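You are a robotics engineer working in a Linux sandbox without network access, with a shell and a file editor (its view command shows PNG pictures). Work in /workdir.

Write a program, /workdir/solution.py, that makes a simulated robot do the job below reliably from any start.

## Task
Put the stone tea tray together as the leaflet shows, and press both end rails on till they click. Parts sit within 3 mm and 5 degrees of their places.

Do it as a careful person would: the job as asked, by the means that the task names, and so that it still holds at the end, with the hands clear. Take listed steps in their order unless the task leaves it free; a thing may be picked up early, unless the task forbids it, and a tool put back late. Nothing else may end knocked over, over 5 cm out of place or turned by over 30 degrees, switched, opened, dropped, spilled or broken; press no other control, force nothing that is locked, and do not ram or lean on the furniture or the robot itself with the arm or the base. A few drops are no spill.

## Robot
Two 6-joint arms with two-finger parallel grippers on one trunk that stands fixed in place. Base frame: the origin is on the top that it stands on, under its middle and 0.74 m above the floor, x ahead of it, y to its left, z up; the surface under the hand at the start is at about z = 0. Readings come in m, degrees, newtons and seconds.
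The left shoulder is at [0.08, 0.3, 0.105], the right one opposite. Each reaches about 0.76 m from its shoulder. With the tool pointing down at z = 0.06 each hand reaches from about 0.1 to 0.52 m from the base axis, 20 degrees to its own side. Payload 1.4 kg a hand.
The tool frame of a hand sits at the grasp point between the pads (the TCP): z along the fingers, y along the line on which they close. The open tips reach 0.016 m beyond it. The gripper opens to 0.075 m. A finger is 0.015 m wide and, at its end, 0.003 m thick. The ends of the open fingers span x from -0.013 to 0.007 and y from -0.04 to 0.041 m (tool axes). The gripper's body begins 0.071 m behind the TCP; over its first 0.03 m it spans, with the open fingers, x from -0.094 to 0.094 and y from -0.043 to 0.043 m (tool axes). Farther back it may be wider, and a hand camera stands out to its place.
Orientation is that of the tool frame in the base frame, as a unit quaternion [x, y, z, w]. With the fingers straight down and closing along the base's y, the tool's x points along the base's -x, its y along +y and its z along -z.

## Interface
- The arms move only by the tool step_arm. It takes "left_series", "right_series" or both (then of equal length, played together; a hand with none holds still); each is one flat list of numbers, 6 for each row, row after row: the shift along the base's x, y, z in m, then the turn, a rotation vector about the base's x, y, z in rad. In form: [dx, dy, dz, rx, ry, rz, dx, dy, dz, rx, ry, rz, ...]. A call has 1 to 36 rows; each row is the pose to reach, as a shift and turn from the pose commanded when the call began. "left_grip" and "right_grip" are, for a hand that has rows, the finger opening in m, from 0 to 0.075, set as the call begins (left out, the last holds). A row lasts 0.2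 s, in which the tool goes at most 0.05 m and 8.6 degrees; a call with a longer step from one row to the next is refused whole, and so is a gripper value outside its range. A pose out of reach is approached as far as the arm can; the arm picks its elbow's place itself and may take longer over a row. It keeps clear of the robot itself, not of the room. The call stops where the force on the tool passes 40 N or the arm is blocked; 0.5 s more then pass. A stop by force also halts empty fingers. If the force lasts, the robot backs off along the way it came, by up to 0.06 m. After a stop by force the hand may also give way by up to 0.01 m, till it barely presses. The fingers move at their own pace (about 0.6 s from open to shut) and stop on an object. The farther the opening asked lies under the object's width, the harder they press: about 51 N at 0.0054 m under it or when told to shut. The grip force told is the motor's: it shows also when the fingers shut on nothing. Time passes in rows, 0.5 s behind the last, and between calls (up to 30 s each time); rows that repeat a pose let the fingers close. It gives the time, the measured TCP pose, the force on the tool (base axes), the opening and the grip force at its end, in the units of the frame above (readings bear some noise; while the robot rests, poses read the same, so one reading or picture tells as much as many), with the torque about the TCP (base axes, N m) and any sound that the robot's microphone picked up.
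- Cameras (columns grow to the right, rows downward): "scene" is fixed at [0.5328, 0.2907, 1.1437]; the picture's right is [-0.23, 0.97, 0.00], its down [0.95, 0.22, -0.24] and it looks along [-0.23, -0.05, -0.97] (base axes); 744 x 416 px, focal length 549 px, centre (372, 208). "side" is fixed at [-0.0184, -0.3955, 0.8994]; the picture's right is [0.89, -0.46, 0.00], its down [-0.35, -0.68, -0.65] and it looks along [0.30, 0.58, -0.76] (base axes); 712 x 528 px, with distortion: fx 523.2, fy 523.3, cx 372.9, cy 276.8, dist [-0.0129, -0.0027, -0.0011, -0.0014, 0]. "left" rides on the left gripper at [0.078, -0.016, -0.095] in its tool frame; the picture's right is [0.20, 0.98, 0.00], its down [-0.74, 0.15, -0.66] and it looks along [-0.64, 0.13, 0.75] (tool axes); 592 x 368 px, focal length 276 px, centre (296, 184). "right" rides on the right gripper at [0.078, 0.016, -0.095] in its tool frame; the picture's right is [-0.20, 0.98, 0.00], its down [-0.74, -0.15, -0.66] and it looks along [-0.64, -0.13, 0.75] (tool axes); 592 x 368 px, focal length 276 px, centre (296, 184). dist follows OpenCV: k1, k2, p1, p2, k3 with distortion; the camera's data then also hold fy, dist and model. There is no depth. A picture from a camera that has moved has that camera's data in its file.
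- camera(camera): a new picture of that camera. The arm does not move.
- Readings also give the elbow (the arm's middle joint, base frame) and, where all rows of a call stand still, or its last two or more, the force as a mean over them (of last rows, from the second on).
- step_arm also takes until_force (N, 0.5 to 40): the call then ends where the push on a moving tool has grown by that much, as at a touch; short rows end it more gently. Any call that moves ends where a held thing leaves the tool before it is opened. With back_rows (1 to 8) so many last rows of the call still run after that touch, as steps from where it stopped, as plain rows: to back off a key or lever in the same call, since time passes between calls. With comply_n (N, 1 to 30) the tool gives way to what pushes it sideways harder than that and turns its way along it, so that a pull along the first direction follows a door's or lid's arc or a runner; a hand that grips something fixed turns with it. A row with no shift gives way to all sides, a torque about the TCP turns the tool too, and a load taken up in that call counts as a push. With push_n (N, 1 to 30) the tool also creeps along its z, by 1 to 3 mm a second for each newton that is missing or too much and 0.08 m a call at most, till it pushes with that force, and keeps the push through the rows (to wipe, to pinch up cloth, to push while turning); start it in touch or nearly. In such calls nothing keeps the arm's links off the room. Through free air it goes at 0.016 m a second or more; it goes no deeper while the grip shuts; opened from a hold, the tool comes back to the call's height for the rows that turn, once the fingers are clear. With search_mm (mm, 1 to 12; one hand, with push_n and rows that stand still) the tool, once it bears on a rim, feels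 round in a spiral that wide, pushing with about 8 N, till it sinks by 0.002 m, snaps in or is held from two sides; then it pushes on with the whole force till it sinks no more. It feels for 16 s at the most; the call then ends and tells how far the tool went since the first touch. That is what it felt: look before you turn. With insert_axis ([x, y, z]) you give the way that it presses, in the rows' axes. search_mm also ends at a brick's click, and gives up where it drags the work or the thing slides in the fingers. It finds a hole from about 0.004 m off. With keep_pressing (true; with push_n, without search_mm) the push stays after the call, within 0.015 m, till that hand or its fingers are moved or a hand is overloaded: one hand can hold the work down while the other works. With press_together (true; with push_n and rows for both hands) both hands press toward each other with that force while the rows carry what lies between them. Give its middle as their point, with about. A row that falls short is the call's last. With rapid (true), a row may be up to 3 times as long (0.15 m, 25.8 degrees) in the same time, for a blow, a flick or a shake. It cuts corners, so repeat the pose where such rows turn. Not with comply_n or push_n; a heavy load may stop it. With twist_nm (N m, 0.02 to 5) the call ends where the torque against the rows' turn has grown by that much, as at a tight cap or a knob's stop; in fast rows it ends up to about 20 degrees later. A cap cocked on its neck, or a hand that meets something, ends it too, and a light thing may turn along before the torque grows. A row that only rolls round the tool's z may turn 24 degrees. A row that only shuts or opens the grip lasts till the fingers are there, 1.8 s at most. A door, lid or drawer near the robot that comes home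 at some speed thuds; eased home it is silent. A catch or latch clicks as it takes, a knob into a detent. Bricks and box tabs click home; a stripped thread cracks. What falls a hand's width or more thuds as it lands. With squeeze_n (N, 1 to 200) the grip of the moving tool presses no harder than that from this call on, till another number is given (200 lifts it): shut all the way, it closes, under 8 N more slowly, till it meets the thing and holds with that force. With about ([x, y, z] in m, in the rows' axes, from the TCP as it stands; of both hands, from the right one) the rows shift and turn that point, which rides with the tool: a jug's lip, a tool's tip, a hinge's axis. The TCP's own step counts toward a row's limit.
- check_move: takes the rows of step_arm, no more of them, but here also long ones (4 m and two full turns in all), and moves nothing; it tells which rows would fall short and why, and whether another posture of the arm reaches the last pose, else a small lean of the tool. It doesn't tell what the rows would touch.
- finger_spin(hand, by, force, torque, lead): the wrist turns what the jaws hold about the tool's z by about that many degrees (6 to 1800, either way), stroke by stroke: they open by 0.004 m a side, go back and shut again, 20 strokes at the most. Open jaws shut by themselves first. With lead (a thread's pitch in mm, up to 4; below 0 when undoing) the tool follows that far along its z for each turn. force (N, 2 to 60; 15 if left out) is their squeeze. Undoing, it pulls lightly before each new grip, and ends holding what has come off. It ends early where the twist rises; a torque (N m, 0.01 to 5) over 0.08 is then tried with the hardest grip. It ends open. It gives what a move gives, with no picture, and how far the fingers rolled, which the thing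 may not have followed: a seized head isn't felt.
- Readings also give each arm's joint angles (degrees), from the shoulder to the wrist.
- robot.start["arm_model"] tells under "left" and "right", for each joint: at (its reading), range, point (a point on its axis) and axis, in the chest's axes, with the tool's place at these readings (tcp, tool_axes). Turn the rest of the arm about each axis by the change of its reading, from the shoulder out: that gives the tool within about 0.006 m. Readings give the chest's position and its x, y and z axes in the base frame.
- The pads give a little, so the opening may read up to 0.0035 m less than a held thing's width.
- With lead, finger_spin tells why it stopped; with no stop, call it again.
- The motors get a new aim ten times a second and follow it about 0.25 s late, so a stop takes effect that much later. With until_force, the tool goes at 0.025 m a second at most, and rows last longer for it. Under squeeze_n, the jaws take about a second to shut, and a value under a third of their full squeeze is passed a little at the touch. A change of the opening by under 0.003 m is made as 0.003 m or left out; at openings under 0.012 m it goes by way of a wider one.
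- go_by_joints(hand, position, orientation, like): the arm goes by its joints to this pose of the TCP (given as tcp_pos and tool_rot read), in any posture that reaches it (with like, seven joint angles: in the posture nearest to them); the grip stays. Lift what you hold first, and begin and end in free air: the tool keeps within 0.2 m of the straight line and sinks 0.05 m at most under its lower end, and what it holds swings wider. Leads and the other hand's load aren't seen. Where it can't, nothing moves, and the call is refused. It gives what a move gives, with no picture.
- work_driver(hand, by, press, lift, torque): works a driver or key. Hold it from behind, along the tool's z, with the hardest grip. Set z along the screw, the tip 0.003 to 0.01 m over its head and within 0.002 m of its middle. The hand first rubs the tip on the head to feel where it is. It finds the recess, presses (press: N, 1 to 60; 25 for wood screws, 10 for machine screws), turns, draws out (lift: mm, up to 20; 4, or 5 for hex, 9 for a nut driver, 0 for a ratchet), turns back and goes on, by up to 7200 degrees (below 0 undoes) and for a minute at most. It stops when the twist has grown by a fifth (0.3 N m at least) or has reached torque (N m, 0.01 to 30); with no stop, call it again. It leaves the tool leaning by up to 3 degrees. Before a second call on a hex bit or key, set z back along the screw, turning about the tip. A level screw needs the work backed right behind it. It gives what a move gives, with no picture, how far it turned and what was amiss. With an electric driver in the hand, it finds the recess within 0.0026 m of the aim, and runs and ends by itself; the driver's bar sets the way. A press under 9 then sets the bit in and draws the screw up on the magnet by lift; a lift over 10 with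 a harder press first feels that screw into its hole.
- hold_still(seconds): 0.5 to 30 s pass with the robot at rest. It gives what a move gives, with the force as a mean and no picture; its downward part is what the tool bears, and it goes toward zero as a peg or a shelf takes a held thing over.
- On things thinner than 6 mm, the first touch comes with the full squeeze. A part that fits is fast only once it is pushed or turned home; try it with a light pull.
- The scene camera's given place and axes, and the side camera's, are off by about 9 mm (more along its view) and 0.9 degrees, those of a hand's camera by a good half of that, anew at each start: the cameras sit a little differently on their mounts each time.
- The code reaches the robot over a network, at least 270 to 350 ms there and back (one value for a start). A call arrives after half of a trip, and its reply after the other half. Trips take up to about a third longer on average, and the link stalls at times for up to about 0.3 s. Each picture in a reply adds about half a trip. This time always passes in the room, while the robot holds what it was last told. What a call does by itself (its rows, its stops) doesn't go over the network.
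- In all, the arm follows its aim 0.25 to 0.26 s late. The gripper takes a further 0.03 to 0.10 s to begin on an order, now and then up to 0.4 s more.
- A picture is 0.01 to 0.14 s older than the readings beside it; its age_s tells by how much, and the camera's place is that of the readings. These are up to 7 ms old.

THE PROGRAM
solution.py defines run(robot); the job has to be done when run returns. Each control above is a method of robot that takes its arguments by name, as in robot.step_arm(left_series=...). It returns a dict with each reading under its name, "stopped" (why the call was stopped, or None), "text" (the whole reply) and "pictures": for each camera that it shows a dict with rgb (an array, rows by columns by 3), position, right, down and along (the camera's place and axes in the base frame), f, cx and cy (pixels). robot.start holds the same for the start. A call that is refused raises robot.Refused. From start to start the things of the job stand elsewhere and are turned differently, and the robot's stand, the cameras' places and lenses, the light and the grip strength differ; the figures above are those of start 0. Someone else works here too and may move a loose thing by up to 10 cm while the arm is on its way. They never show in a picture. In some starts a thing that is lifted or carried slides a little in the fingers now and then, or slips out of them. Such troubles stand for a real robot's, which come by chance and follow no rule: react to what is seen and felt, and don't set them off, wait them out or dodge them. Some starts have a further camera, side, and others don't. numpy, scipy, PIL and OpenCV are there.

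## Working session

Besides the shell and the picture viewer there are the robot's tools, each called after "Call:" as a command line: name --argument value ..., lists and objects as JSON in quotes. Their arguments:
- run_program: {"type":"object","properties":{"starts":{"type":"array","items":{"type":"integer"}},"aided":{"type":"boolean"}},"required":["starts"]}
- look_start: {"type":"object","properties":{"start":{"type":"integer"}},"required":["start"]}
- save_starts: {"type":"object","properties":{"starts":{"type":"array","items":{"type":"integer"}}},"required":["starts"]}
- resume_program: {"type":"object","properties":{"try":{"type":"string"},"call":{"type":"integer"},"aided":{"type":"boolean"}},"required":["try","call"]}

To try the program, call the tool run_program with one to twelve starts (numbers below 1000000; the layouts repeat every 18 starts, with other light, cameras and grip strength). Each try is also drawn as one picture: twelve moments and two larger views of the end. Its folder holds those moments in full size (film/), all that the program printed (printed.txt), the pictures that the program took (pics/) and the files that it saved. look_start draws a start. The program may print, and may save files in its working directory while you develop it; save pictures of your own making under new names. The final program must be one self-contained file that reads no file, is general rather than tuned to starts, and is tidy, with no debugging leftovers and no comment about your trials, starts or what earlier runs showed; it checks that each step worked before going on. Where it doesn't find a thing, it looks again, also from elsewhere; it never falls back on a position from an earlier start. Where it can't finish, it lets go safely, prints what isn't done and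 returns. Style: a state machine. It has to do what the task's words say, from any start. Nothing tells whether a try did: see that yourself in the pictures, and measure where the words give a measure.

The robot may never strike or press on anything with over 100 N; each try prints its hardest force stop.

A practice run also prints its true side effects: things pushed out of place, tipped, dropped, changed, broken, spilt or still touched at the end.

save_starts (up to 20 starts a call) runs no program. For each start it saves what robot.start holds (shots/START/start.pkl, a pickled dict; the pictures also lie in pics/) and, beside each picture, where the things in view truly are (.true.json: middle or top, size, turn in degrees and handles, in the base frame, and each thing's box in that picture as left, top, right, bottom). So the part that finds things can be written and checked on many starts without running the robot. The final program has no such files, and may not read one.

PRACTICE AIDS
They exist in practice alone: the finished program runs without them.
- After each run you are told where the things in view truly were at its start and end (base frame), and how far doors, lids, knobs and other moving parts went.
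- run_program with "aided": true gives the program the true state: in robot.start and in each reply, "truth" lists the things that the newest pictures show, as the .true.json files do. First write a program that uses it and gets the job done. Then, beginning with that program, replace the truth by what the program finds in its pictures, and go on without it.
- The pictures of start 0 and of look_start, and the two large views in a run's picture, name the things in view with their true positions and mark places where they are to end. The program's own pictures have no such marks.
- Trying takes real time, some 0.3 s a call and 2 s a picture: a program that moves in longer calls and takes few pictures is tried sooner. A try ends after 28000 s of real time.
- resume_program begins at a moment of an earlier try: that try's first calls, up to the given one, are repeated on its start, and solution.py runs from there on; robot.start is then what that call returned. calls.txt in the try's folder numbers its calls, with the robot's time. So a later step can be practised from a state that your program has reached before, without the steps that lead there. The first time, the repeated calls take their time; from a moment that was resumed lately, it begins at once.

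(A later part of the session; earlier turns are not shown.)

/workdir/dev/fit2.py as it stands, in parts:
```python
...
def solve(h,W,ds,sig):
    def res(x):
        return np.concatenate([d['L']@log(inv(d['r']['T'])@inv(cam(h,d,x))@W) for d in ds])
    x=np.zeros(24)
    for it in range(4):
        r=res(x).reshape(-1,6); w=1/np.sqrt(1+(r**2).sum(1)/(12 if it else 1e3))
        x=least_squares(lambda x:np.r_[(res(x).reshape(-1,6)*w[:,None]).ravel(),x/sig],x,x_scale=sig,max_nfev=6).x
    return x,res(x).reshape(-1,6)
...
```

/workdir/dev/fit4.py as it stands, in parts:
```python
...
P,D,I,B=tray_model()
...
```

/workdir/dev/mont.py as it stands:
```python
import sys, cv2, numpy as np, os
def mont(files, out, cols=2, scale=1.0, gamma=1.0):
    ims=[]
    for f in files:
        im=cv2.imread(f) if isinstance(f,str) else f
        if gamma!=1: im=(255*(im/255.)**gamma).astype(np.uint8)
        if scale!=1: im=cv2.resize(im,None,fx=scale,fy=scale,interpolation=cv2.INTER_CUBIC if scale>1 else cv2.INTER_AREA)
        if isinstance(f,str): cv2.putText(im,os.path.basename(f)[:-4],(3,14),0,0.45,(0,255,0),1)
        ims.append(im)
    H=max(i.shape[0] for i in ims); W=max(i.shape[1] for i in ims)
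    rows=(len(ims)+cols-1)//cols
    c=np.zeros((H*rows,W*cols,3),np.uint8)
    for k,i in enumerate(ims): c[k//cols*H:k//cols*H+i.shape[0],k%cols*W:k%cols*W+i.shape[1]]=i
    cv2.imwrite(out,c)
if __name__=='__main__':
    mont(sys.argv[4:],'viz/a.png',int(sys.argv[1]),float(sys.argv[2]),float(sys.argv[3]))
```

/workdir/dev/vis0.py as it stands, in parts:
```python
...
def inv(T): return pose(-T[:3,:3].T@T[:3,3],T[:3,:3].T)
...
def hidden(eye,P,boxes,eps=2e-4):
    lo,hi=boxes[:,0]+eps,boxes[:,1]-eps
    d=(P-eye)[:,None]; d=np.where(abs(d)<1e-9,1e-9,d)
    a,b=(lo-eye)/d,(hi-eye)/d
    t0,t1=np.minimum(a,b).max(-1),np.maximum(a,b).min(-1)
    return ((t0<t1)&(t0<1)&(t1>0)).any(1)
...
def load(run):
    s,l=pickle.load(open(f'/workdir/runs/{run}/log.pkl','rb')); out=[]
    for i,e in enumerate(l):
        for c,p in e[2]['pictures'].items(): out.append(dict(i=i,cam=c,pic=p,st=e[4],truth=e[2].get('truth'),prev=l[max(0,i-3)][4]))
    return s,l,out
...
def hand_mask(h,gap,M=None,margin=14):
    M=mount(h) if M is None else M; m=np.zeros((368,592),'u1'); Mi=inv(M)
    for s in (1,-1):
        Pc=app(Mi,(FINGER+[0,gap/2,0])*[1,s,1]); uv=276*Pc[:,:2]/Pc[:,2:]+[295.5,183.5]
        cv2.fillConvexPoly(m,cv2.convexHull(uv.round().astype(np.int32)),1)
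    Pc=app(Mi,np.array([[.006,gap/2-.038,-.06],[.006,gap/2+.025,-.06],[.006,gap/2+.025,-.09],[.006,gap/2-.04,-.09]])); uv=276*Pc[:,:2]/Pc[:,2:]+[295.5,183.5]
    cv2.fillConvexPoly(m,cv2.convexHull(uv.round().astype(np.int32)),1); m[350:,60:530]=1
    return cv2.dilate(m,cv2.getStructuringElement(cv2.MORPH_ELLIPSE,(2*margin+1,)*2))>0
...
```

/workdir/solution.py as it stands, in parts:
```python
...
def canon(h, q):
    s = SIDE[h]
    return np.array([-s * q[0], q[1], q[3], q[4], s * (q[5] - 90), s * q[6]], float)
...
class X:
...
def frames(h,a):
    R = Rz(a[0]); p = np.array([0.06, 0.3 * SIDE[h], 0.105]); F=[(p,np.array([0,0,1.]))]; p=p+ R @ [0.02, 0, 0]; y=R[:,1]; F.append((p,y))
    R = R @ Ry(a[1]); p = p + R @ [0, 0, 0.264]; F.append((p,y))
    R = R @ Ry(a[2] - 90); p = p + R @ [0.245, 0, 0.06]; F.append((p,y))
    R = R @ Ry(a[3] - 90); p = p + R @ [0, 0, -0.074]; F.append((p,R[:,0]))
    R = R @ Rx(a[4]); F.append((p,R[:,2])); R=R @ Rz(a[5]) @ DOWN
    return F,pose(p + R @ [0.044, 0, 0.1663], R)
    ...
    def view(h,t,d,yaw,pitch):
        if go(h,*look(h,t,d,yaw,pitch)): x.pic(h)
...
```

View /workdir/viz/a.png

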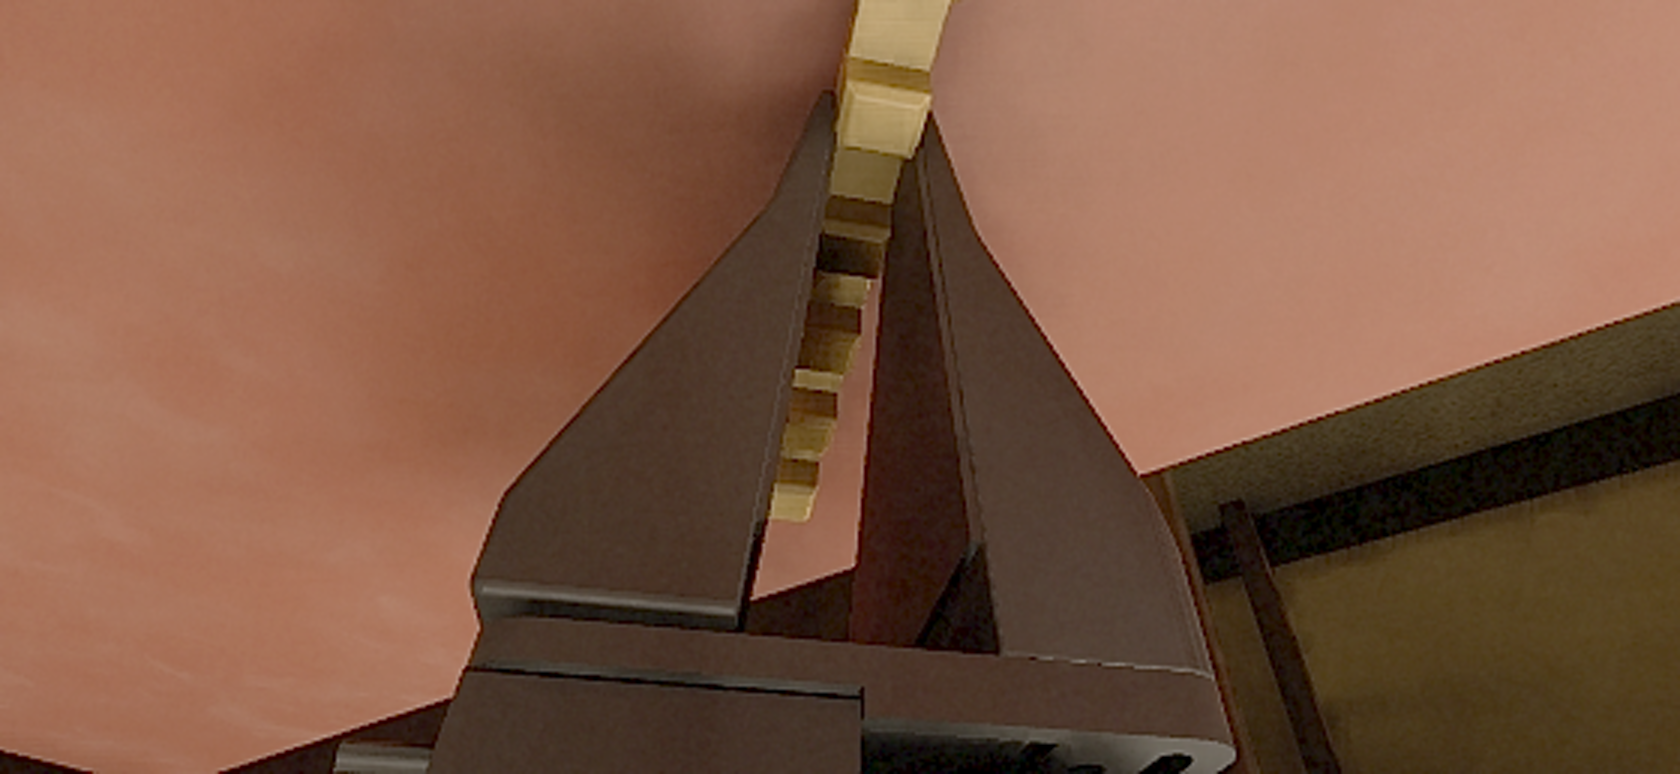

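```bash
mkdir -p /workdir/src; cd /workdir; cat > src/a_geom.py <<'E'
"""Puts the stone tea tray together: drip pan, bearers, pale slats, dark slats, end rails.

Lengths are in metres and joint angles in degrees; poses are 4 x 4 matrices, and small
changes of a pose are 6-vectors (shift, rotation vector). A Kalman filter holds the poses
of all things and cameras together with the errors of the arms, and every picture feeds it
through a match of model edges. The job itself is the state machine `Assembly`.
"""
import itertools
from collections import namedtuple

import cv2
import numpy as np
from scipy.ndimage import gaussian_filter1d
from scipy.spatial.transform import Rotation

MM = 1e-3
DEG = np.pi / 180
cv2.setNumThreads(1)


# ---------------------------------------------------------------- poses

def pose(position=(0, 0, 0), rotation=np.eye(3)):
    T = np.eye(4)
    T[:3, :3], T[:3, 3] = rotation, position
    return T


def shift(x=0.0, y=0.0, z=0.0):
    return pose((x, y, z))


def turn(axis, degrees):
    """Rotation about the x, y or z axis."""
    i, j = {"x": (1, 2), "y": (2, 0), "z": (0, 1)}[axis]
    T = np.eye(4)
    T[i, i] = T[j, j] = np.cos(degrees * DEG)
    T[j, i] = np.sin(degrees * DEG)
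    T[i, j] = -T[j, i]
    return T


def inverse(T):
    return pose(-T[:3, :3].T @ T[:3, 3], T[:3, :3].T)


def exp(step):
    return pose(step[:3], cv2.Rodrigues(np.array(step[3:], float))[0])


def log(T):
    return np.concatenate([T[:3, 3], Rotation.from_matrix(T[:3, :3]).as_rotvec()])


def apply(T, points):
    return np.asarray(points) @ T[:3, :3].T + T[:3, 3]


def adjoint(T):
    """Carries a small change of pose from the axes of T to the axes that T is given in."""
    x, y, z = T[:3, 3]
    A = np.zeros((6, 6))
    A[:3, :3] = A[3:, 3:] = T[:3, :3]
    A[:3, 3:] = np.array([[0, -z, y], [z, 0, -x], [-y, x, 0]]) @ T[:3, :3]
    return A


def heading(T):
    return np.arctan2(T[1, 0], T[0, 0]) / DEG


def spread(x=0.0, y=0.0, z=0.0, roll=0.0, pitch=0.0, yaw=0.0):
    """Standard deviations of a pose, from millimetres and degrees."""
    return np.array([x * MM, y * MM, z * MM, roll * DEG, pitch * DEG, yaw * DEG])


# ---------------------------------------------------------------- arm kinematics

SIDE = {"left": 1, "right": -1}
DOWN = np.diag([-1.0, 1.0, -1.0, 1.0])
TCP_FROM_WRIST = np.array([0.044, 0, 0.1663])
UPPER_ARM, FOREARM, ELBOW_OFFSET, WRIST_LINK = 0.264, 0.245, 0.06, 0.074
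JOINT_MIN = np.array([-148.0, -88, 2, -88, -88, -118])
JOINT_MAX = np.array([148.0, 118, 175, 88, 88, 118])
JOINT_AXES = (2, 1, 1, 1, 0, 2)


def arm_base(hand):
    return shift(0.06, 0.3 * SIDE[hand], 0.105)


def links(base, q):
    """The frames of the six joints and, last, that of the tool."""
    steps = (turn("z", q[0]),
             shift(x=0.02) @ turn("y", q[1]),
             shift(z=UPPER_ARM) @ turn("y", q[2] - 90),
             shift(FOREARM, 0, ELBOW_OFFSET) @ turn("y", q[3] - 90),
             shift(z=-WRIST_LINK) @ turn("x", q[4]),
             turn("z", q[5]),
             DOWN @ pose(TCP_FROM_WRIST))
    return np.array(list(itertools.accumulate(steps, np.matmul, initial=base))[1:])


def solve_joints(base, T):
    """Joint angles for a tool pose, regardless of their limits; None if it is too far."""
    T = inverse(base) @ T
    wrist = T[:3, 3] - T[:3, :3] @ TCP_FROM_WRIST
    swing = np.arctan2(wrist[1], wrist[0])
    R = turn("z", -swing / DEG) @ T @ DOWN
    pitch = np.arctan2(R[0, 2], R[2, 2])
    out = np.hypot(wrist[0], wrist[1]) - 0.02 + WRIST_LINK * np.sin(pitch)
    up = wrist[2] + WRIST_LINK * np.cos(pitch)
    lower = np.hypot(FOREARM, ELBOW_OFFSET)
    cosine = (out ** 2 + up ** 2 - UPPER_ARM ** 2 - lower ** 2) / (2 * UPPER_ARM * lower)
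    if abs(cosine) > 0.97:
        return None
    bend = np.arccos(cosine)
    shoulder = np.arctan2(out, up) - np.arctan2(lower * np.sin(bend), UPPER_ARM + lower * cosine)
    elbow = bend + np.arctan2(ELBOW_OFFSET, FOREARM)
    return np.array([swing, shoulder, elbow, pitch + np.pi - shoulder - elbow,
                     -np.arcsin(np.clip(R[1, 2], -1, 1)), np.arctan2(R[1, 0], R[1, 1])]) / DEG


def joint_room(q):
    """Degrees left to the nearest joint limit."""
    return -np.inf if q is None else min((q - JOINT_MIN).min(), (JOINT_MAX - q).min())


def gravity_torques(frames):
    joints, axes = frames[:6, :3, 3], frames[range(6), :3, JOINT_AXES]
    centres = np.vstack([joints[0], (joints[1:4] + joints[2:5]) / 2, joints[4],
                         apply(frames[6], (-0.035, 0, -0.09))])
    weights = 9.81 * np.triu(np.tile([0, 1.5, 1.0, 0.45, 0.4, 0.7], (6, 1)))
    levers = weights @ centres - weights.sum(1)[:, None] * joints
    return levers[:, 0] * axes[:, 1] - levers[:, 1] * axes[:, 0]


def camera_mount(hand):
    along = np.array([-0.6429, 0.1331 * SIDE[hand], 0.7543])
    along /= np.linalg.norm(along)
    right = np.array([along[1], -along[0], 0]) / np.hypot(along[0], along[1])
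    return pose((0.078, -0.016 * SIDE[hand], -0.095), np.column_stack([right, np.cross(along, right), along]))


# ---------------------------------------------------------------- the filter

class Filter:
    """Joint covariance of all that is estimated; each member keeps its own mean."""

    def __init__(self):
        self.cov = np.zeros((0, 0))
        self.members = []

    def enrol(self, member, sigma):
        size = len(self.cov)
        self.cov = np.pad(self.cov, (0, len(sigma)))
        self.members.append(member)
        member.slot = slice(size, size + len(sigma))
        self.blur(member.slot, sigma)

    def blur(self, slot, sigma):
        self.cov[slot, slot] += np.diag(np.square(sigma))

    def fade(self, slot, keep):
        self.cov[slot] *= np.reshape(keep, (-1, 1))
        self.cov[:, slot] *= keep

    def surprise(self, J, residual):
        return residual @ np.linalg.solve(J @ self.cov @ J.T + np.eye(len(J)), residual)

    def update(self, J, residual):
        """Takes in measurements whose noise has unit variance."""
        cross = self.cov @ J.T
        gain = np.linalg.solve(J @ cross + np.eye(len(J)), cross.T).T
        self.cov -= gain @ cross.T
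        self.cov = (self.cov + self.cov.T) / 2
        step = gain @ residual
        for member in self.members:
            member.correct(step[member.slot])


class Frame:
    """An uncertain pose, given in the base frame or in a parent that carries it."""

    def __init__(self, estimate, local, sigma, parent=None):
        self.filter, self.local, self.parent = estimate, local, parent
        estimate.enrol(self, sigma)

    @property
    def world(self):
        return self.local if self.parent is None else self.parent.world @ self.local

    def jacobian(self):
        J = np.zeros((6, len(self.filter.cov))) if self.parent is None else self.parent.jacobian()
        J[:, self.slot] += adjoint(self.world)
        return J

    def against(self, other):
        """Jacobian of this pose as seen from another frame, in its own axes."""
        return adjoint(inverse(self.world)) @ (self.jacobian() - (0 if other is None else other.jacobian()))

    def correct(self, step):
        self.local = self.local @ exp(step)

    def loosen(self, sigma):
        self.filter.blur(self.slot, sigma)

    def reset(self, local, sigma, parent=None):
        self.local, self.parent = local, parent
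        self.filter.fade(self.slot, 0.0)
        self.loosen(sigma)

    def attach(self, parent):
        """Hands the frame over to another parent without moving it."""
        change = np.eye(len(self.filter.cov))
        change[self.slot] = self.against(parent)
        self.filter.cov = change @ self.filter.cov @ change.T
        self.local = self.world if parent is None else inverse(parent.world) @ self.world
        self.parent = parent


class Tool:
    """Where the tool truly is for given joint readings.

    Each joint has a fixed offset, a sag under gravity, a backlash, and a rest that changes
    whenever it moves.
    """
    REST = np.array([0.07, 0.04, 0.04, 0.06, 0.06, 0.06])
    DRIFT = np.array([0.01, 0.015, 0.015, 0.025, 0.025, 0.025])

    def __init__(self, estimate, hand, q):
        self.filter, self.q, self.slack = estimate, q, np.zeros(6)
        lean = exp([0, 0, 0, 0.25 * DEG * SIDE[hand], -0.75 * DEG, 0])
        self.base = Frame(estimate, arm_base(hand) @ lean, spread(6, 5, 3, 0.3, 0.3, 0))
        self.errors = np.array([np.zeros(6), [0, 0.035, 0.02, 0.3, 0.5, 0],
                                [-0.14, -0.04, -0.02, -0.02, -0.02, -0.02], np.zeros(6)])
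        estimate.enrol(self, np.concatenate([[1, 0.7, 1.2, 3, 3, 3], [0, 0.03, 0.06, 0.3, 0.4, 0.1],
                                             [0.04, 0.02, 0.02, 0.02, 0.02, 0.02], self.REST]))
        self.correct(np.zeros(24))

    def correct(self, step):
        self.errors = self.errors + step.reshape(4, 6)
        self.frames = links(self.base.local, self.q + self.deviation(self.q))
        self.world = self.frames[6]

    def factors(self, q):
        return np.array([np.ones(6), gravity_torques(links(self.base.local, q)), self.slack, np.ones(6)])

    def deviation(self, q):
        return (self.errors * self.factors(q)).sum(0)

    def twists(self):
        """Motion of the tool for one degree of each joint."""
        axes = self.frames[range(6), :3, JOINT_AXES]
        return np.hstack([np.cross(self.frames[:6, :3, 3], axes), axes]).T * DEG

    def jacobian(self):
        J = self.base.jacobian()
        J[:, self.slot] = np.tile(self.twists(), 4) * self.factors(self.q).ravel()
        return J

    def moved_to(self, q, slack=None):
        """Takes new joint readings; `slack` tells on which side the backlash now lies."""
        travel = q - self.q
        keep = np.exp(-np.abs(travel) / 0.6)
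        rest = slice(self.slot.stop - 6, self.slot.stop)
        self.filter.fade(rest, keep)
        self.filter.blur(rest, self.REST * np.sqrt(1 - keep ** 2))
        self.filter.blur(slice(self.slot.start, self.slot.start + 6), self.DRIFT * np.sqrt(np.abs(travel).max() / 30))
        self.errors[3] *= keep
        self.q, self.slack = q, np.clip(self.slack + travel / 0.14, -1, 1) if slack is None else slack
        self.correct(np.zeros(24))

    def at(self, q):
        return links(self.base.local, q + self.deviation(q))[6]

    def readings_for(self, T):
        q = solve_joints(self.base.local, T)
        return None if q is None else q - self.deviation(q - self.errors[0])
E
cat > src/b_shapes.py <<'E'


# ---------------------------------------------------------------- shapes

Edge = namedtuple("Edge", "start end inward on_top contrast")
UP = np.array([0.0, 0, 1])
RED, BLUE, YELLOW = np.array([1.0, 0, 0]), np.array([0.0, 0, 1]), np.array([0.0, 1, -1])
SIGNS = (1, -1)


class Shape:
    """Solid boxes and sampled edges of a thing, given in millimetres.

    The origin is the middle of the underside and x runs lengthwise. Each edge points inward
    to its own face; `contrast` tells whether that face has more (1) or less (-1) of the
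    shape's colour than the table behind it, and a top face is lighter than the side below it.
    """

    def __init__(self, boxes, edges, colour):
        self.boxes = np.sort(np.array(boxes, float), axis=1) * MM
        self.low, self.high = self.boxes[:, 0].min(0), self.boxes[:, 1].max(0)
        self.colour = colour
        rows = []
        for number, edge in enumerate(edges):
            start, run = np.array(edge.start, float), np.subtract(edge.end, edge.start)
            length = np.linalg.norm(run)
            count = int(np.clip(length / 2.5, 1, 4 + length / 9))
            rows += [[*(start + run * (k + 1) / (count + 1)) * MM, *run / length, *edge.inward,
                      edge.on_top, edge.contrast, number] for k in range(count)]
        rows = np.array(rows).reshape(-1, 12)
        self.points, self.directions, self.inward = rows[:, :3], rows[:, 3:6], rows[:, 6:9]
        self.on_top, self.contrast, self.edge = rows[:, 9] > 0, rows[:, 10], rows[:, 11].astype(int)


def outline(x0, x1, y, z, contrast, on_top=True, hollow=False, corner=0):
    """The edges of a level rectangle: of a top face, of a hole in one, or of a foot."""
    sense = -1 if hollow else 1
    sides = [((x0 + corner, s * y, z), (x1 - corner, s * y, z), (0, -s * sense, 0)) for s in SIGNS]
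    ends = [((x, corner - y, z), (x, y - corner, z), (s * sense, 0, 0)) for x, s in ((x0, 1), (x1, -1))]
    return [Edge(a, b, inward if on_top else UP, on_top, contrast) for a, b, inward in sides + ends]


def bar_shape(length, width, height, colour, contrast):
    x, y = length / 2, width / 2
    edges = outline(-x, x, y, height, contrast) + outline(-x, x, y, 0, min(contrast, 0), on_top=False)
    return Shape([[(-x, -y, 0), (x, y, height)]], edges, colour)


def bearer_shape():
    ends = [-95.5] + [notch + s * 7 for notch in range(-75, 76, 25) for s in (-1, 1)] + [95.5]
    boxes, edges = [[(-95.5, -6, 0), (95.5, 6, 11)]], outline(-95.5, 95.5, 6, 0, 0, on_top=False)
    for x0, x1 in zip(ends[::2], ends[1::2]):
        boxes.append([(x0, -6, 11), (x1, 6, 17.8)])
        edges += outline(x0, x1, 6, 17.8, 1)
    for x0, x1 in zip(ends[1::2], ends[2::2]):
        edges += outline(x0, x1, 6, 11, 1)
    return Shape(boxes, edges, YELLOW)


def pan_shape():
    boxes = [[(-118, -85, 0), (118, 85, 2)], [(-24, -4, 2), (24, 4, 20)]]
    boxes += [[(117 * s, -75, 0), (118 * s, 75, 18)] for s in SIGNS]
    boxes += [[(-108, 84 * s, 0), (108, 85 * s, 18)] for s in SIGNS]
    rim = [edge._replace(on_top=False) for edge in outline(-118, 118, 85, 18, 1, corner=14)]
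    fin = outline(-24, 24, 4, 20, -1, corner=1) + outline(-24, 24, 4, 2, -1, on_top=False, corner=1)
    return Shape(boxes, rim + fin, BLUE)


def tray_shape():
    boxes = [[(-135, -102, 0), (135, 102, 8)]]
    edges = outline(-135, 135, 102, 54, -1) + outline(-135, 135, 102, 2.3, -1, on_top=False)
    for s in SIGNS:
        boxes += [[(121 * s, -102, 0), (135 * s, 102, 54)], [(-135, 88 * s, 0), (135, 102 * s, 30)],
                  [(-135, 96 * s, 0), (135, 102 * s, 54)]]
        edges.append(Edge((121 * s, -88, 54), (121 * s, 88, 54), (s, 0, 0), True, 0))
        for x0, x1 in ((-121, -76.5), (-63.5, 63.5), (76.5, 121)):
            boxes.append([(x0, 88 * s, 0), (x1, 102 * s, 54)])
            edges.append(Edge((x0, 88 * s, 54), (x1, 88 * s, 54), (0, s, 0), True, 0))
        for t in SIGNS:
            edges.append(Edge((135 * t, 102 * s, 2), (135 * t, 102 * s, 54), (-t, -s, 0), False, 0))
            edges.append(Edge((63.5 * t, 96 * s, 54), (76.5 * t, 96 * s, 54), (0, s, 0), True, 1))
            edges += [Edge((x * t, 88 * s, 54), (x * t, 96 * s, 54), (side * t, 0, 0), True, 1)
                      for x, side in ((63.5, -1), (76.5, 1))]
            for out in (turn("z", angle)[:3, 0] for angle in range(0, 360, 60)):
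                rim = np.array([120 * t, 95 * s, 54]) + 3.4 * out
                edges.append(Edge(rim - np.cross(UP, out), rim + np.cross(UP, out), out, True, 1))
    return Shape(boxes, edges, RED)


FINGER_OUTER = np.array([(7, 3, 12.5), (7.5, 6.3, -11.5), (7.5, 23, -50)])
FINGER_INNER = np.array([(-10, 0, 14), (-20, 0, -14), (-38, 0, -38)])


def finger_shape(gap):
    edges = []
    for s in SIGNS:
        outer, inner = ((line + (0, gap / 2 / MM, 0)) * (1, s, 1) for line in (FINGER_OUTER, FINGER_INNER))
        edges += [Edge(a, b, (0, -s, 0), False, -1) for a, b in zip(outer, outer[1:])]
        if gap > 0.05:
            edges += [Edge(a, b, (0, s, 0), False, -1) for a, b in zip(inner, inner[1:])]
    return Shape([[(0, 0, 0), (0, 0, 0)]], edges, RED)
E
cat > src/c_vision.py <<'E'


# ---------------------------------------------------------------- matching edges in a picture

Match = namedtuple("Match", "rows residual quality ends count pose")
EDGE_LEVEL = 8.0


class View:
    """One picture, the frame of the camera that took it, and a mask of what the robot hides."""

    def __init__(self, picture, camera):
        self.camera, self.focal = camera, picture["f"]
        self.centre = np.array([picture["cx"], picture["cy"]]) - 0.5
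        self.image = cv2.GaussianBlur(picture["rgb"].astype(np.float32), (0, 0), 0.6)
        self.hidden = np.zeros(self.image.shape[:2], np.uint8)

    def project(self, points):
        return self.focal * points[..., :2] / np.maximum(points[..., 2:], 1e-3) + self.centre

    def shows(self, pixels, border=3):
        size = np.array(self.hidden.shape[::-1]) - 1
        index = np.clip(pixels, 0, size).round().astype(int)
        inside = ((pixels > border) & (pixels < size - border)).all(-1)
        return inside & (self.hidden[index[..., 1], index[..., 0]] == 0)

    def hide(self, points, margin):
        """Masks the convex outline of points that are given in the camera's frame."""
        hull = cv2.convexHull(self.project(points).clip(-5000, 5000).round().astype(np.int32))
        cv2.fillConvexPoly(self.hidden, hull, 1)
        cv2.polylines(self.hidden, [hull], True, 1, 2 * margin + 1)

    def sample(self, pixels):
        return cv2.remap(self.image, pixels.astype(np.float32), None, cv2.INTER_LINEAR,
                         borderMode=cv2.BORDER_REPLICATE)


def blocked(eye, points, boxes, grow):
    """Which lines of sight from the eye to the points pass through one of the boxes."""
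    rays = (points - eye)[:, None]
    rays = np.where(np.abs(rays) < 1e-9, 1e-9, rays)
    a, b = (boxes[:, 0] - grow - eye) / rays, (boxes[:, 1] + grow - eye) / rays
    enter, leave = np.minimum(a, b).max(-1), np.maximum(a, b).min(-1)
    return ((enter < leave) & (enter < 1) & (leave > 0)).any(1)


class Matcher:
    """Finds the pose of a shape in a view, near a predicted pose of known covariance."""

    def __init__(self, view, shape, predicted, cov, blockers=(), on_table=True):
        self.view, self.shape, self.predicted, self.on_table = view, shape, predicted, on_table
        self.cov = cov + np.diag(spread(0.05, 0.05, 0.05, 0.01, 0.01, 0.01) ** 2)
        self.stiffness = np.linalg.inv(self.cov)
        self.clear = np.ones(len(shape.points), bool)
        for seen, boxes in blockers:
            points = apply(inverse(seen) @ predicted, shape.points)
            self.clear &= ~blocked(inverse(seen)[:3, 3], points, boxes, 0.8 * MM)

    def visible(self, T):
        points = apply(T, self.shape.points)
        shown = self.clear & (points[:, 2] > 0.03) & self.view.shows(self.view.project(points))
        shown[shown] = ~blocked(inverse(T)[:3, 3], self.shape.points[shown], self.shape.boxes, -0.15 * MM)
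        return np.flatnonzero(shown)

    def geometry(self, T, chosen):
        """Pixels of the samples, their edges' normals, and how a change of pose moves them across."""
        own = self.shape.points[chosen]
        points = apply(T, own)
        pixels = self.view.project(points)
        tangents = self.view.project(apply(T, own + 1e-4 * self.shape.directions[chosen])) - pixels
        normals = tangents[:, ::-1] * (-1, 1) / (np.linalg.norm(tangents, axis=1, keepdims=True) + 1e-12)
        depth = points[:, 2:]
        pull = np.hstack([normals, -(normals * points[:, :2]).sum(1, keepdims=True) / depth])
        pull = self.view.focal / depth * pull @ T[:3, :3]
        return pixels, normals, np.hstack([pull, np.cross(own, pull)])

    def strengths(self, T, chosen, pixels, normals, J, reach):
        """Edge strength across each sample, in steps of half a pixel."""
        shape = self.shape
        offsets = np.arange(-reach - 1, reach + 1.01, 0.5)
        grid = pixels[:, None] + offsets[:, None] * normals[:, None]
        tangents = (normals[:, ::-1] * (1, -1))[:, None]
        colours = sum(self.view.sample(grid + k * tangents) for k in (-1.5, 0, 1.5)) / 3
        change = colours[:, 3:-1] - colours[:, 1:-3]
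        strength = np.linalg.norm(change, axis=-1) / np.sqrt(colours[:, 2:-2].mean(-1) / 200 + 0.25)
        inward, contrast = shape.inward[chosen], shape.contrast[chosen]
        crease = shape.on_top[chosen] & (((inverse(T)[:3, 3] - shape.points[chosen]) * inward).sum(1) < 0)
        expected = np.where(crease, 1, contrast if self.on_table else np.maximum(contrast, 0))
        expected = expected * np.sign((J[:, :3] * inward).sum(1))
        signed = np.where(crease[:, None], change.sum(-1), change @ shape.colour) * expected[:, None]
        return offsets[2:-2], np.where(signed < 0, 0.15, 1) * strength, self.view.shows(grid[:, 2:-2], 1)

    def search(self, T, scale, random):
        """Coarse-to-fine random search among the poses that the covariance allows."""
        chosen = self.visible(T)
        if len(chosen) < 8:
            return T
        chosen = chosen[::1 + len(chosen) // 250]
        pixels, normals, J = self.geometry(T, chosen)
        root = np.linalg.cholesky(self.cov) * scale
        reach = int(np.clip(3 * np.percentile(np.linalg.norm(J @ root, axis=1), 95), 4, 60))
        offsets, strength, shown = self.strengths(T, chosen, pixels, normals, J, reach)
        score = shown * strength ** 2 / (strength ** 2 + 4 * EDGE_LEVEL ** 2)
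        score = np.pad(score - 0.7 * gaussian_filter1d(score, 16, axis=1), ((0, 0), (1, 1)))
        score *= (6 / np.bincount(self.shape.edge[chosen])[self.shape.edge[chosen]].clip(3, 20))[:, None] ** 0.5
        so_far = log(inverse(self.predicted) @ T)
        steps = np.vstack([np.zeros(6), random.normal(size=(2500, 6)) @ root.T * 1.2])
        blur = reach / 10
        for _ in range(6):
            blurred = gaussian_filter1d(score, max(1, 2 * blur), axis=1) * max(1, blur) ** 0.7
            index = ((steps @ J.T + reach) * 2 + 1.5).astype(int).clip(0, len(offsets) + 1)
            total = blurred[np.arange(len(J)), index].sum(1)
            total -= 0.4 * (((steps + so_far) @ self.stiffness) * (steps + so_far)).sum(1)
            best = steps[np.argsort(-total)[:25]]
            near = np.linalg.cholesky(np.linalg.inv(2 * self.stiffness + 5 * J.T @ J / len(J) / max(blur, 0.5) ** 2))
            steps = np.vstack([best, np.repeat(best, 32, 0) + random.normal(size=(800, 6)) @ near.T])
            blur *= 0.6
        return T @ exp(best[0])

    def refine(self, T):
        """Pulls each sample to its nearest edge; gives what the picture alone says of the pose."""
        for tolerance in (2.5, 1.7, 1.2, 1.0, 0.8):
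            chosen = self.visible(T)
            if len(chosen) < 8:
                return None
            pixels, normals, J = self.geometry(T, chosen)
            offsets, strength, shown = self.strengths(T, chosen, pixels, normals, J, 6)
            before, middle, after = strength[:, :-2], strength[:, 1:-1], strength[:, 2:]
            sure = (middle > before) & (middle >= after) & shown[:, :-2] & shown[:, 2:]
            sure = sure * middle ** 2 / (middle ** 2 + EDGE_LEVEL ** 2)
            peak = np.arange(len(J)), (sure / (1 + (offsets[1:-1] / tolerance / 1.5) ** 2)).argmax(1)
            bulge = np.minimum((before - 2 * middle + after)[peak], -1e-6)
            found = offsets[1:-1][peak[1]] + 0.25 * np.clip((before - after)[peak] / bulge, -1, 1)
            edge = self.shape.edge[chosen]
            so_far, step = log(inverse(self.predicted) @ T), np.zeros(6)
            for _ in range(3):
                miss = found - J @ step
                support = sure[peak] / (1 + (miss / tolerance) ** 2) ** 2
                weight = support / (0.3 + 0.04 * np.bincount(edge, support)[edge])
                information, pull = (J.T * weight) @ J, (J.T * weight) @ found
                step = np.linalg.solve(information + self.stiffness, pull - self.stiffness @ so_far)
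            T = T @ exp(step)
        values, vectors = np.linalg.eigh(information)
        values = np.sqrt(values.clip(1e-3))
        rows = values[:, None] * vectors.T
        agrees = sure[peak] * (np.abs(miss) < 1.3)
        across = np.abs(self.shape.directions[chosen, 1]) > 0.9
        ends = agrees[across].mean() if across.sum() > 2 else None
        self.detail = (chosen, pixels, normals, found, miss, agrees, J)
        return Match(rows, vectors.T @ pull / values + rows @ so_far, agrees.mean(), ends, len(chosen), T)

    def run(self):
        T, random = self.predicted, np.random.default_rng(0)
        chosen = self.visible(T)
        if len(chosen) < 8:
            return None
        J = self.geometry(T, chosen)[2]
        doubt = np.sqrt(((J @ self.cov) * J).sum(1).max())
        for scale in (1, 0.6, 0.3)[:np.searchsorted((1.2, 3, 10), doubt)]:
            T = self.search(T, scale, random)
        return self.refine(T)
E
cat > dev/build.sh <<'E'
#!/bin/bash
cd /workdir; cat src/[a-z]_*.py > dev/core.py
if [ "$1" = final ]; then cp dev/core.py solution.py; elif [ -n "$1" ]; then cat dev/core.py "$@" > solution.py; fi
E
chmod +x dev/build.sh; dev/build.sh
cat > dev/t1.py <<'E'
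import sys,time,pickle; sys.path.insert(0,'/workdir/dev')
from core import *
import vis0
from mont import mont
np.set_printoptions(precision=2,suppress=True,linewidth=200)
def campose(p): return vis0.campose(p)
def draw(view,ms,scale=1,gamma=.7):
    im=(255*(view.image[...,::-1].clip(0,255)/255.)**gamma).astype('u1'); im[view.hidden>0,0]=90
    im=cv2.resize(im,None,fx=scale,fy=scale,interpolation=cv2.INTER_CUBIC)
    for m in ms:
        if not hasattr(m,'detail'): continue
        ch,px,n,found,miss,ag,J=m.detail
        for p,a in zip(px+n*(found-miss)[:,None],ag): cv2.circle(im,tuple(((p+.5)*scale-.5).round().astype(int).tolist()),1,(0,255,0) if a>.3 else (0,0,255),-1)
    return im
def calib(run,h,order=None,verbose=True):
    s,l,PP=vis0.load(run); PP=[p for p in PP if p['cam']==h]
    t=[t for t in PP[-1]['truth'] if 'stone' in t['name']][0]
    F=Filter(); tray=Frame(F,shift(*t['centre'][:2])@turn('z',t['yaw']),spread(.3,.3,.1,.05,.05,.3)); sh=tray_shape()
    tool=Tool(F,h,np.zeros(6)+20); cam=Frame(F,camera_mount(h),spread(3.5,3.5,5,.4,.4,.4),tool)
    out=[]
    for p in (PP if order is None else [PP[i] for i in order]):
        q=solve_joints(arm_base(h),campose(p['pic'])@inverse(camera_mount(h)))
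        tool.moved_to(q,np.sign(q-vis0.canon(h,p['prev'][h+'_joint angles'])))
        v=View(p['pic'],cam); v.hidden=vis0.hand_mask(h,p['st'][h+'_finger_gap'],cam.local,10).astype('u1')
        J=tray.against(cam); t0=time.time(); m=Matcher(v,sh,inverse(cam.world)@tray.world,J@F.cov@J.T); r=m.run()
        if r is None: continue
        su=F.surprise(r.rows@J,r.residual)
        if verbose: print(p['i'],r.count,'q %.2f'%r.quality,'chi %.1f'%su,log(inverse(m.predicted)@r.pose)*np.r_[[1e3]*3,[57.3]*3],'%.2fs'%(time.time()-t0))
        if r.quality>.5: F.update(r.rows@J,r.residual)
        out.append((p,v,m,r,su))
    return F,tool,cam,out
if __name__=='__main__':
    F,tool,cam,out=calib(sys.argv[1],sys.argv[2])
    print(tool.errors, log(inverse(camera_mount(sys.argv[2]))@cam.local)*1e3, log(inverse(arm_base(sys.argv[2]))@tool.base.local)*1e3)
    mont([draw(v,[m]) for p,v,m,r,su in out[:9]],'viz/a.png',3)
E
python3 dev/t1.py 005_start14 left
```

```text
39 128 q 0.97 chi 4.3 [-2.84 -0.1   8.26  0.6   2.63  1.87] 0.08s
42 265 q 0.96 chi 3.0 [ 0.42 11.9   1.83  0.29  0.47  0.14] 0.05s
44 210 q 0.92 chi 3.1 [-0.41  1.97  1.16 -0.04  0.01 -0.01] 0.03s
46 166 q 0.95 chi 2.3 [0.94 0.16 0.31 0.04 0.05 0.07] 0.03s
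48 218 q 0.88 chi 1.3 [ 0.5  -0.02 -0.76 -0.11 -0.1  -0.01] 0.03s
50 240 q 0.94 chi 2.7 [ 1.51 -0.92 -0.31 -0.17 -0.22  0.03] 0.04s
52 278 q 0.94 chi 1.2 [-0.08 -0.44  0.2   0.    0.02  0.02] 0.02s
54 186 q 0.96 chi 1.5 [-0.11 -0.67  0.11 -0.12  0.02  0.03] 0.04s
56 143 q 0.97 chi 1.3 [-0.39  0.29  0.32  0.08  0.03  0.01] 0.02s
58 232 q 0.91 chi 0.6 [-0.5  -0.26  0.1  -0.04  0.05  0.04] 0.03s
60 204 q 0.96 chi 1.9 [-0.41  0.34 -0.31  0.04  0.03  0.01] 0.03s
62 274 q 0.93 chi 1.3 [ 0.26  0.1   0.01  0.04 -0.02  0.  ] 0.01s
64 247 q 0.93 chi 2.2 [ 0.81  0.19  0.18  0.04 -0.1  -0.03] 0.04s
67 153 q 0.94 chi 0.9 [-0.71 -0.11  0.21  0.01  0.12  0.02] 0.03s
69 232 q 0.94 chi 1.8 [ 0.44 -0.71  0.11 -0.11 -0.07  0.01] 0.04s
71 148 q 0.97 chi 0.5 [-0.04  0.22 -0.17  0.03 -0.01  0.  ] 0.02s
73 303 q 0.92 chi 1.7 [ 0.63 -0.12 -0.32 -0.01 -0.11  0.  ] 0.03s
75 205 q 0.93 chi 3.5 [-0.8   0.43 -0.18  0.06  0.1   0.01] 0.04s
77 215 q 0.95 chi 2.1 [ 0.7  -0.14 -0.07  0.01 -0.11  0.02] 0.03s
79 258 q 0.96 chi 0.3 [-0.08  0.18 -0.04  0.02  0.02 -0.  ] 0.03s
81 189 q 0.92 chi 2.9 [-0.62 -1.01  0.23 -0.11  0.07  0.11] 0.01s
83 215 q 0.92 chi 1.9 [-0.39  0.21  0.38  0.08  0.1  -0.05] 0.03s
85 282 q 0.95 chi 1.0 [-0.53 -0.05  0.1  -0.    0.07  0.02] 0.03s
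87 285 q 0.93 chi 2.1 [ 0.36 -0.04 -0.33  0.01 -0.06  0.02] 0.03s
89 239 q 0.91 chi 0.9 [ 0.37 -0.04  0.02  0.01 -0.05 -0.01] 0.04s
91 236 q 0.94 chi 0.8 [ 0.35  0.01 -0.05 -0.01 -0.03 -0.  ] 0.01s
93 200 q 0.93 chi 0.4 [-0.06  0.29  0.14  0.03  0.03 -0.03] 0.01s
95 183 q 0.95 chi 0.3 [ 0.15  0.03 -0.01 -0.02 -0.01 -0.02] 0.03s
97 234 q 0.91 chi 0.8 [-0.32  0.38  0.2   0.03  0.07 -0.06] 0.04s
99 127 q 0.97 chi 1.5 [ 0.28 -0.53  0.13 -0.07 -0.06  0.04] 0.02s
101 260 q 0.94 chi 1.3 [-0.11  0.41  0.1   0.05  0.06  0.04] 0.03s
103 282 q 0.96 chi 1.2 [ 0.14 -0.38 -0.16 -0.06 -0.01 -0.04] 0.03s
105 106 q 0.96 chi 3.9 [ 0.72  0.36  0.26  0.07 -0.1  -0.04] 0.02s
107 234 q 0.94 chi 1.0 [-0.06 -0.38 -0.03 -0.08  0.01  0.01] 0.04s
109 128 q 0.96 chi 2.2 [-0.21  0.74  0.15  0.12  0.05  0.  ] 0.01s
111 221 q 0.94 chi 0.4 [ 0.25  0.05 -0.13 -0.01 -0.04 -0.01] 0.01s
[[-0.37  0.25  0.02  2.92 -0.62 -1.46]
 [ 0.    0.03  0.02  0.61  0.97  0.  ]
 [-0.15 -0.04 -0.01 -0.02 -0.03 -0.03]
 [ 0.01 -0.   -0.   -0.02 -0.   -0.  ]] [ 2.44  1.72  6.54 -1.34  2.49  1.56] [ 13.54   3.64  -4.05   2.89 -15.04  -0.01]
```

```bash
cd /workdir; cat > dev/t2.py <<'E'
from t1 import *
import core
from scipy.optimize import least_squares
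data=[]; priors=[]
for run in ('005_start14','005_start10'):
    for h in SIDE:
        F,tool,cam,out=calib(run,h,verbose=False)
        print(run,h,np.median([o[4] for o in out]),np.mean([o[3].quality>.5 for o in out]),log(inverse(camera_mount(h))@cam.local)*1e3,np.sqrt(np.diag(F.cov)[cam.slot])*1e3)
        priors.append((h,cam.local.copy(),F.cov[cam.slot,cam.slot].copy()))
        for p,v,m,r,su in out[::2]: data.append((len(priors)-1,p['pic'],p['st'][h+'_finger_gap']))
for s in range(18):
    d=pickle.load(open(f'shots/{s}/start.pkl','rb'))
    for h in SIDE:
        priors.append((h,camera_mount(h),np.diag(spread(3.5,3.5,5,.4,.4,.4)**2))); data.append((len(priors)-1,d['pictures'][h],d[h+'_finger_gap']))
pickle.dump((data,priors),open('viz/fing.pkl','wb'))
E
python3 dev/t2.py
cat > dev/t3.py <<'E'
from t1 import *
import core
data,priors=pickle.load(open('viz/fing.pkl','rb'))
O=np.array([(7, 3, 12.5), (7.5, 6.3, -11.5), (7.5, 23, -50),(7.5,23.5,-60)],float); I=np.array([(-10, 0, 14), (-20, 0, -14), (-38, 0, -38)],float)
th0=np.r_[O.ravel(),I.ravel()]; th=th0.copy(); sg=np.r_[[3]*12,[5,.3,5]*3]
def shape(th,gap):
    core.FINGER_OUTER=th[:12].reshape(4,3); core.FINGER_INNER=th[12:].reshape(3,3); return finger_shape(gap)
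M=[p[1].copy() for p in priors]; V=[View(d[1],None) for d in data]
for it in range(7):
    n=len(th)+6*len(M); H=np.zeros((n,n)); g=np.zeros(n); qs=[]; ms=[]
    H[:len(th),:len(th)]=np.diag(1/sg**2); g[:len(th)]=-(th-th0)/sg**2
    for k,(h,M0,C) in enumerate(priors):
        s=slice(len(th)+6*k,len(th)+6*k+6); Ci=np.linalg.inv(C); H[s,s]=Ci; g[s]=-Ci@log(inverse(M0)@M[k])
    for (k,pic,gap),v in zip(data,V):
        sh=shape(th,gap); T=inverse(M[k]); A=adjoint(M[k])
        C=np.diag(spread(3.5,3.5,5,.4,.4,.4)**2)*(1 if k>3 and it<4 else .1)
        m=Matcher(v,sh,T,A@C@A.T); r=m.run(); ch,px,nr,found,miss,ag,J=m.detail; qs.append(r.quality); ms.append(m)
        hit=px+nr*found[:,None]; ed=sh.edge[ch]
        def res(th_,Mk):
            core.FINGER_OUTER=th_[:12].reshape(4,3); core.FINGER_INNER=th_[12:].reshape(3,3); E=[]
            for s_ in SIGNS:
                o,i=((l+(0,gap/2/MM,0))*(1,s_,1)*MM for l in (core.FINGER_OUTER,core.FINGER_INNER)); E+=list(zip(o,o[1:]))
                if gap>.05: E+=list(zip(i,i[1:]))
            E=v.project(apply(inverse(Mk),np.array(E)))[ed]; t=E[:,1]-E[:,0]; t/=np.linalg.norm(t,axis=1)[:,None]
            d=hit-E[:,0]; return t[:,0]*d[:,1]-t[:,1]*d[:,0]
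        r0=res(th,M[k]); Jt=np.array([(res(th+e*.01,M[k])-r0)/.01 for e in np.eye(len(th))]+[(res(th,M[k]@exp(e*1e-5))-r0)/1e-5 for e in np.eye(6)]).T
        w=(ag if it>2 else 1/(1+(miss/2)**2))/.6**2*(.3 if k<4 else 1); idx=np.r_[np.arange(len(th)),len(th)+6*k+np.arange(6)]
        H[np.ix_(idx,idx)]+=(Jt.T*w)@Jt; g[idx]-=(Jt.T*w)@r0
    d=np.linalg.solve(H,g); th+=d[:len(th)]
    M=[m@exp(x) for m,x in zip(M,d[len(th):].reshape(-1,6))]
    print(it,np.mean(qs),np.min(qs),np.median(np.concatenate([abs(m.detail[4]) for m in ms])))
print(th.reshape(-1,3))
D=np.array([log(inverse(camera_mount(p[0]))@m) for p,m in zip(priors,M)])*1e3; print(D[:4]); print(D[4:].mean(0),D[4:].std(0))
mont([draw(V[i],[ms[i]]) for i in (0,6,12,17,40,45,-1,-4,-7)],'viz/a.png',3)
E
python3 dev/t3.py
```

```text
005_start14 left 1.39453403593147 1.0 [ 2.44  1.72  6.54 -1.34  2.49  1.56] [0.79 0.28 0.28 0.43 4.4  5.04]
005_start14 right 1.5378878873282398 1.0 [ 4.44  0.1   8.05  5.77  0.12 -2.46] [0.81 0.58 0.61 0.79 4.38 5.04]
005_start10 left 0.9996505968669374 1.0 [-0.39 -2.55 -9.17 -4.54 -0.87 -0.03] [0.87 0.32 0.33 0.47 4.39 4.99]
005_start10 right 1.9327444129809763 1.0 [-2.68 -2.45 -2.27  2.04 -3.73 -3.53] [0.85 0.64 0.67 0.88 4.41 5.08]
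0 0.6490876407608929 0.39116863192528045 0.5527607665076064
1 0.7525558606172716 0.4586303795740434 0.3050843783960814
2 0.780884580765496 0.4122476928011882 0.1879260008307584
3 0.7820074880392786 0.4153163536460137 0.17952651418320084
4 0.7864931601884693 0.4464897726819579 0.14663677461746524
5 0.7847878394755202 0.4616657612568843 0.12642260227892277
6 0.78999699569891 0.4646493097381127 0.12330160350146277
[[  6.03   3.12  12.51]
 [  6.22   7.47 -12.52]
 [  6.21  22.99 -49.61]
 [  2.97  26.41 -57.06]
 [ -7.3   -0.04  11.26]
 [-17.59   0.05   0.23]
 [-35.25   1.26 -19.69]]
[[ 2.47  2.03  6.14 -1.36  2.61  0.9 ]
 [ 3.71 -0.77  9.36  5.8   6.08 -8.78]
 [-0.02 -2.58 -9.25 -4.62 -2.28  1.47]
 [-2.53 -1.94 -2.47  2.15 -1.57 -4.22]]
[0.02 0.24 0.97 1.64 0.53 0.73] [2.88 3.02 6.12 5.62 3.23 5.4 ]
```

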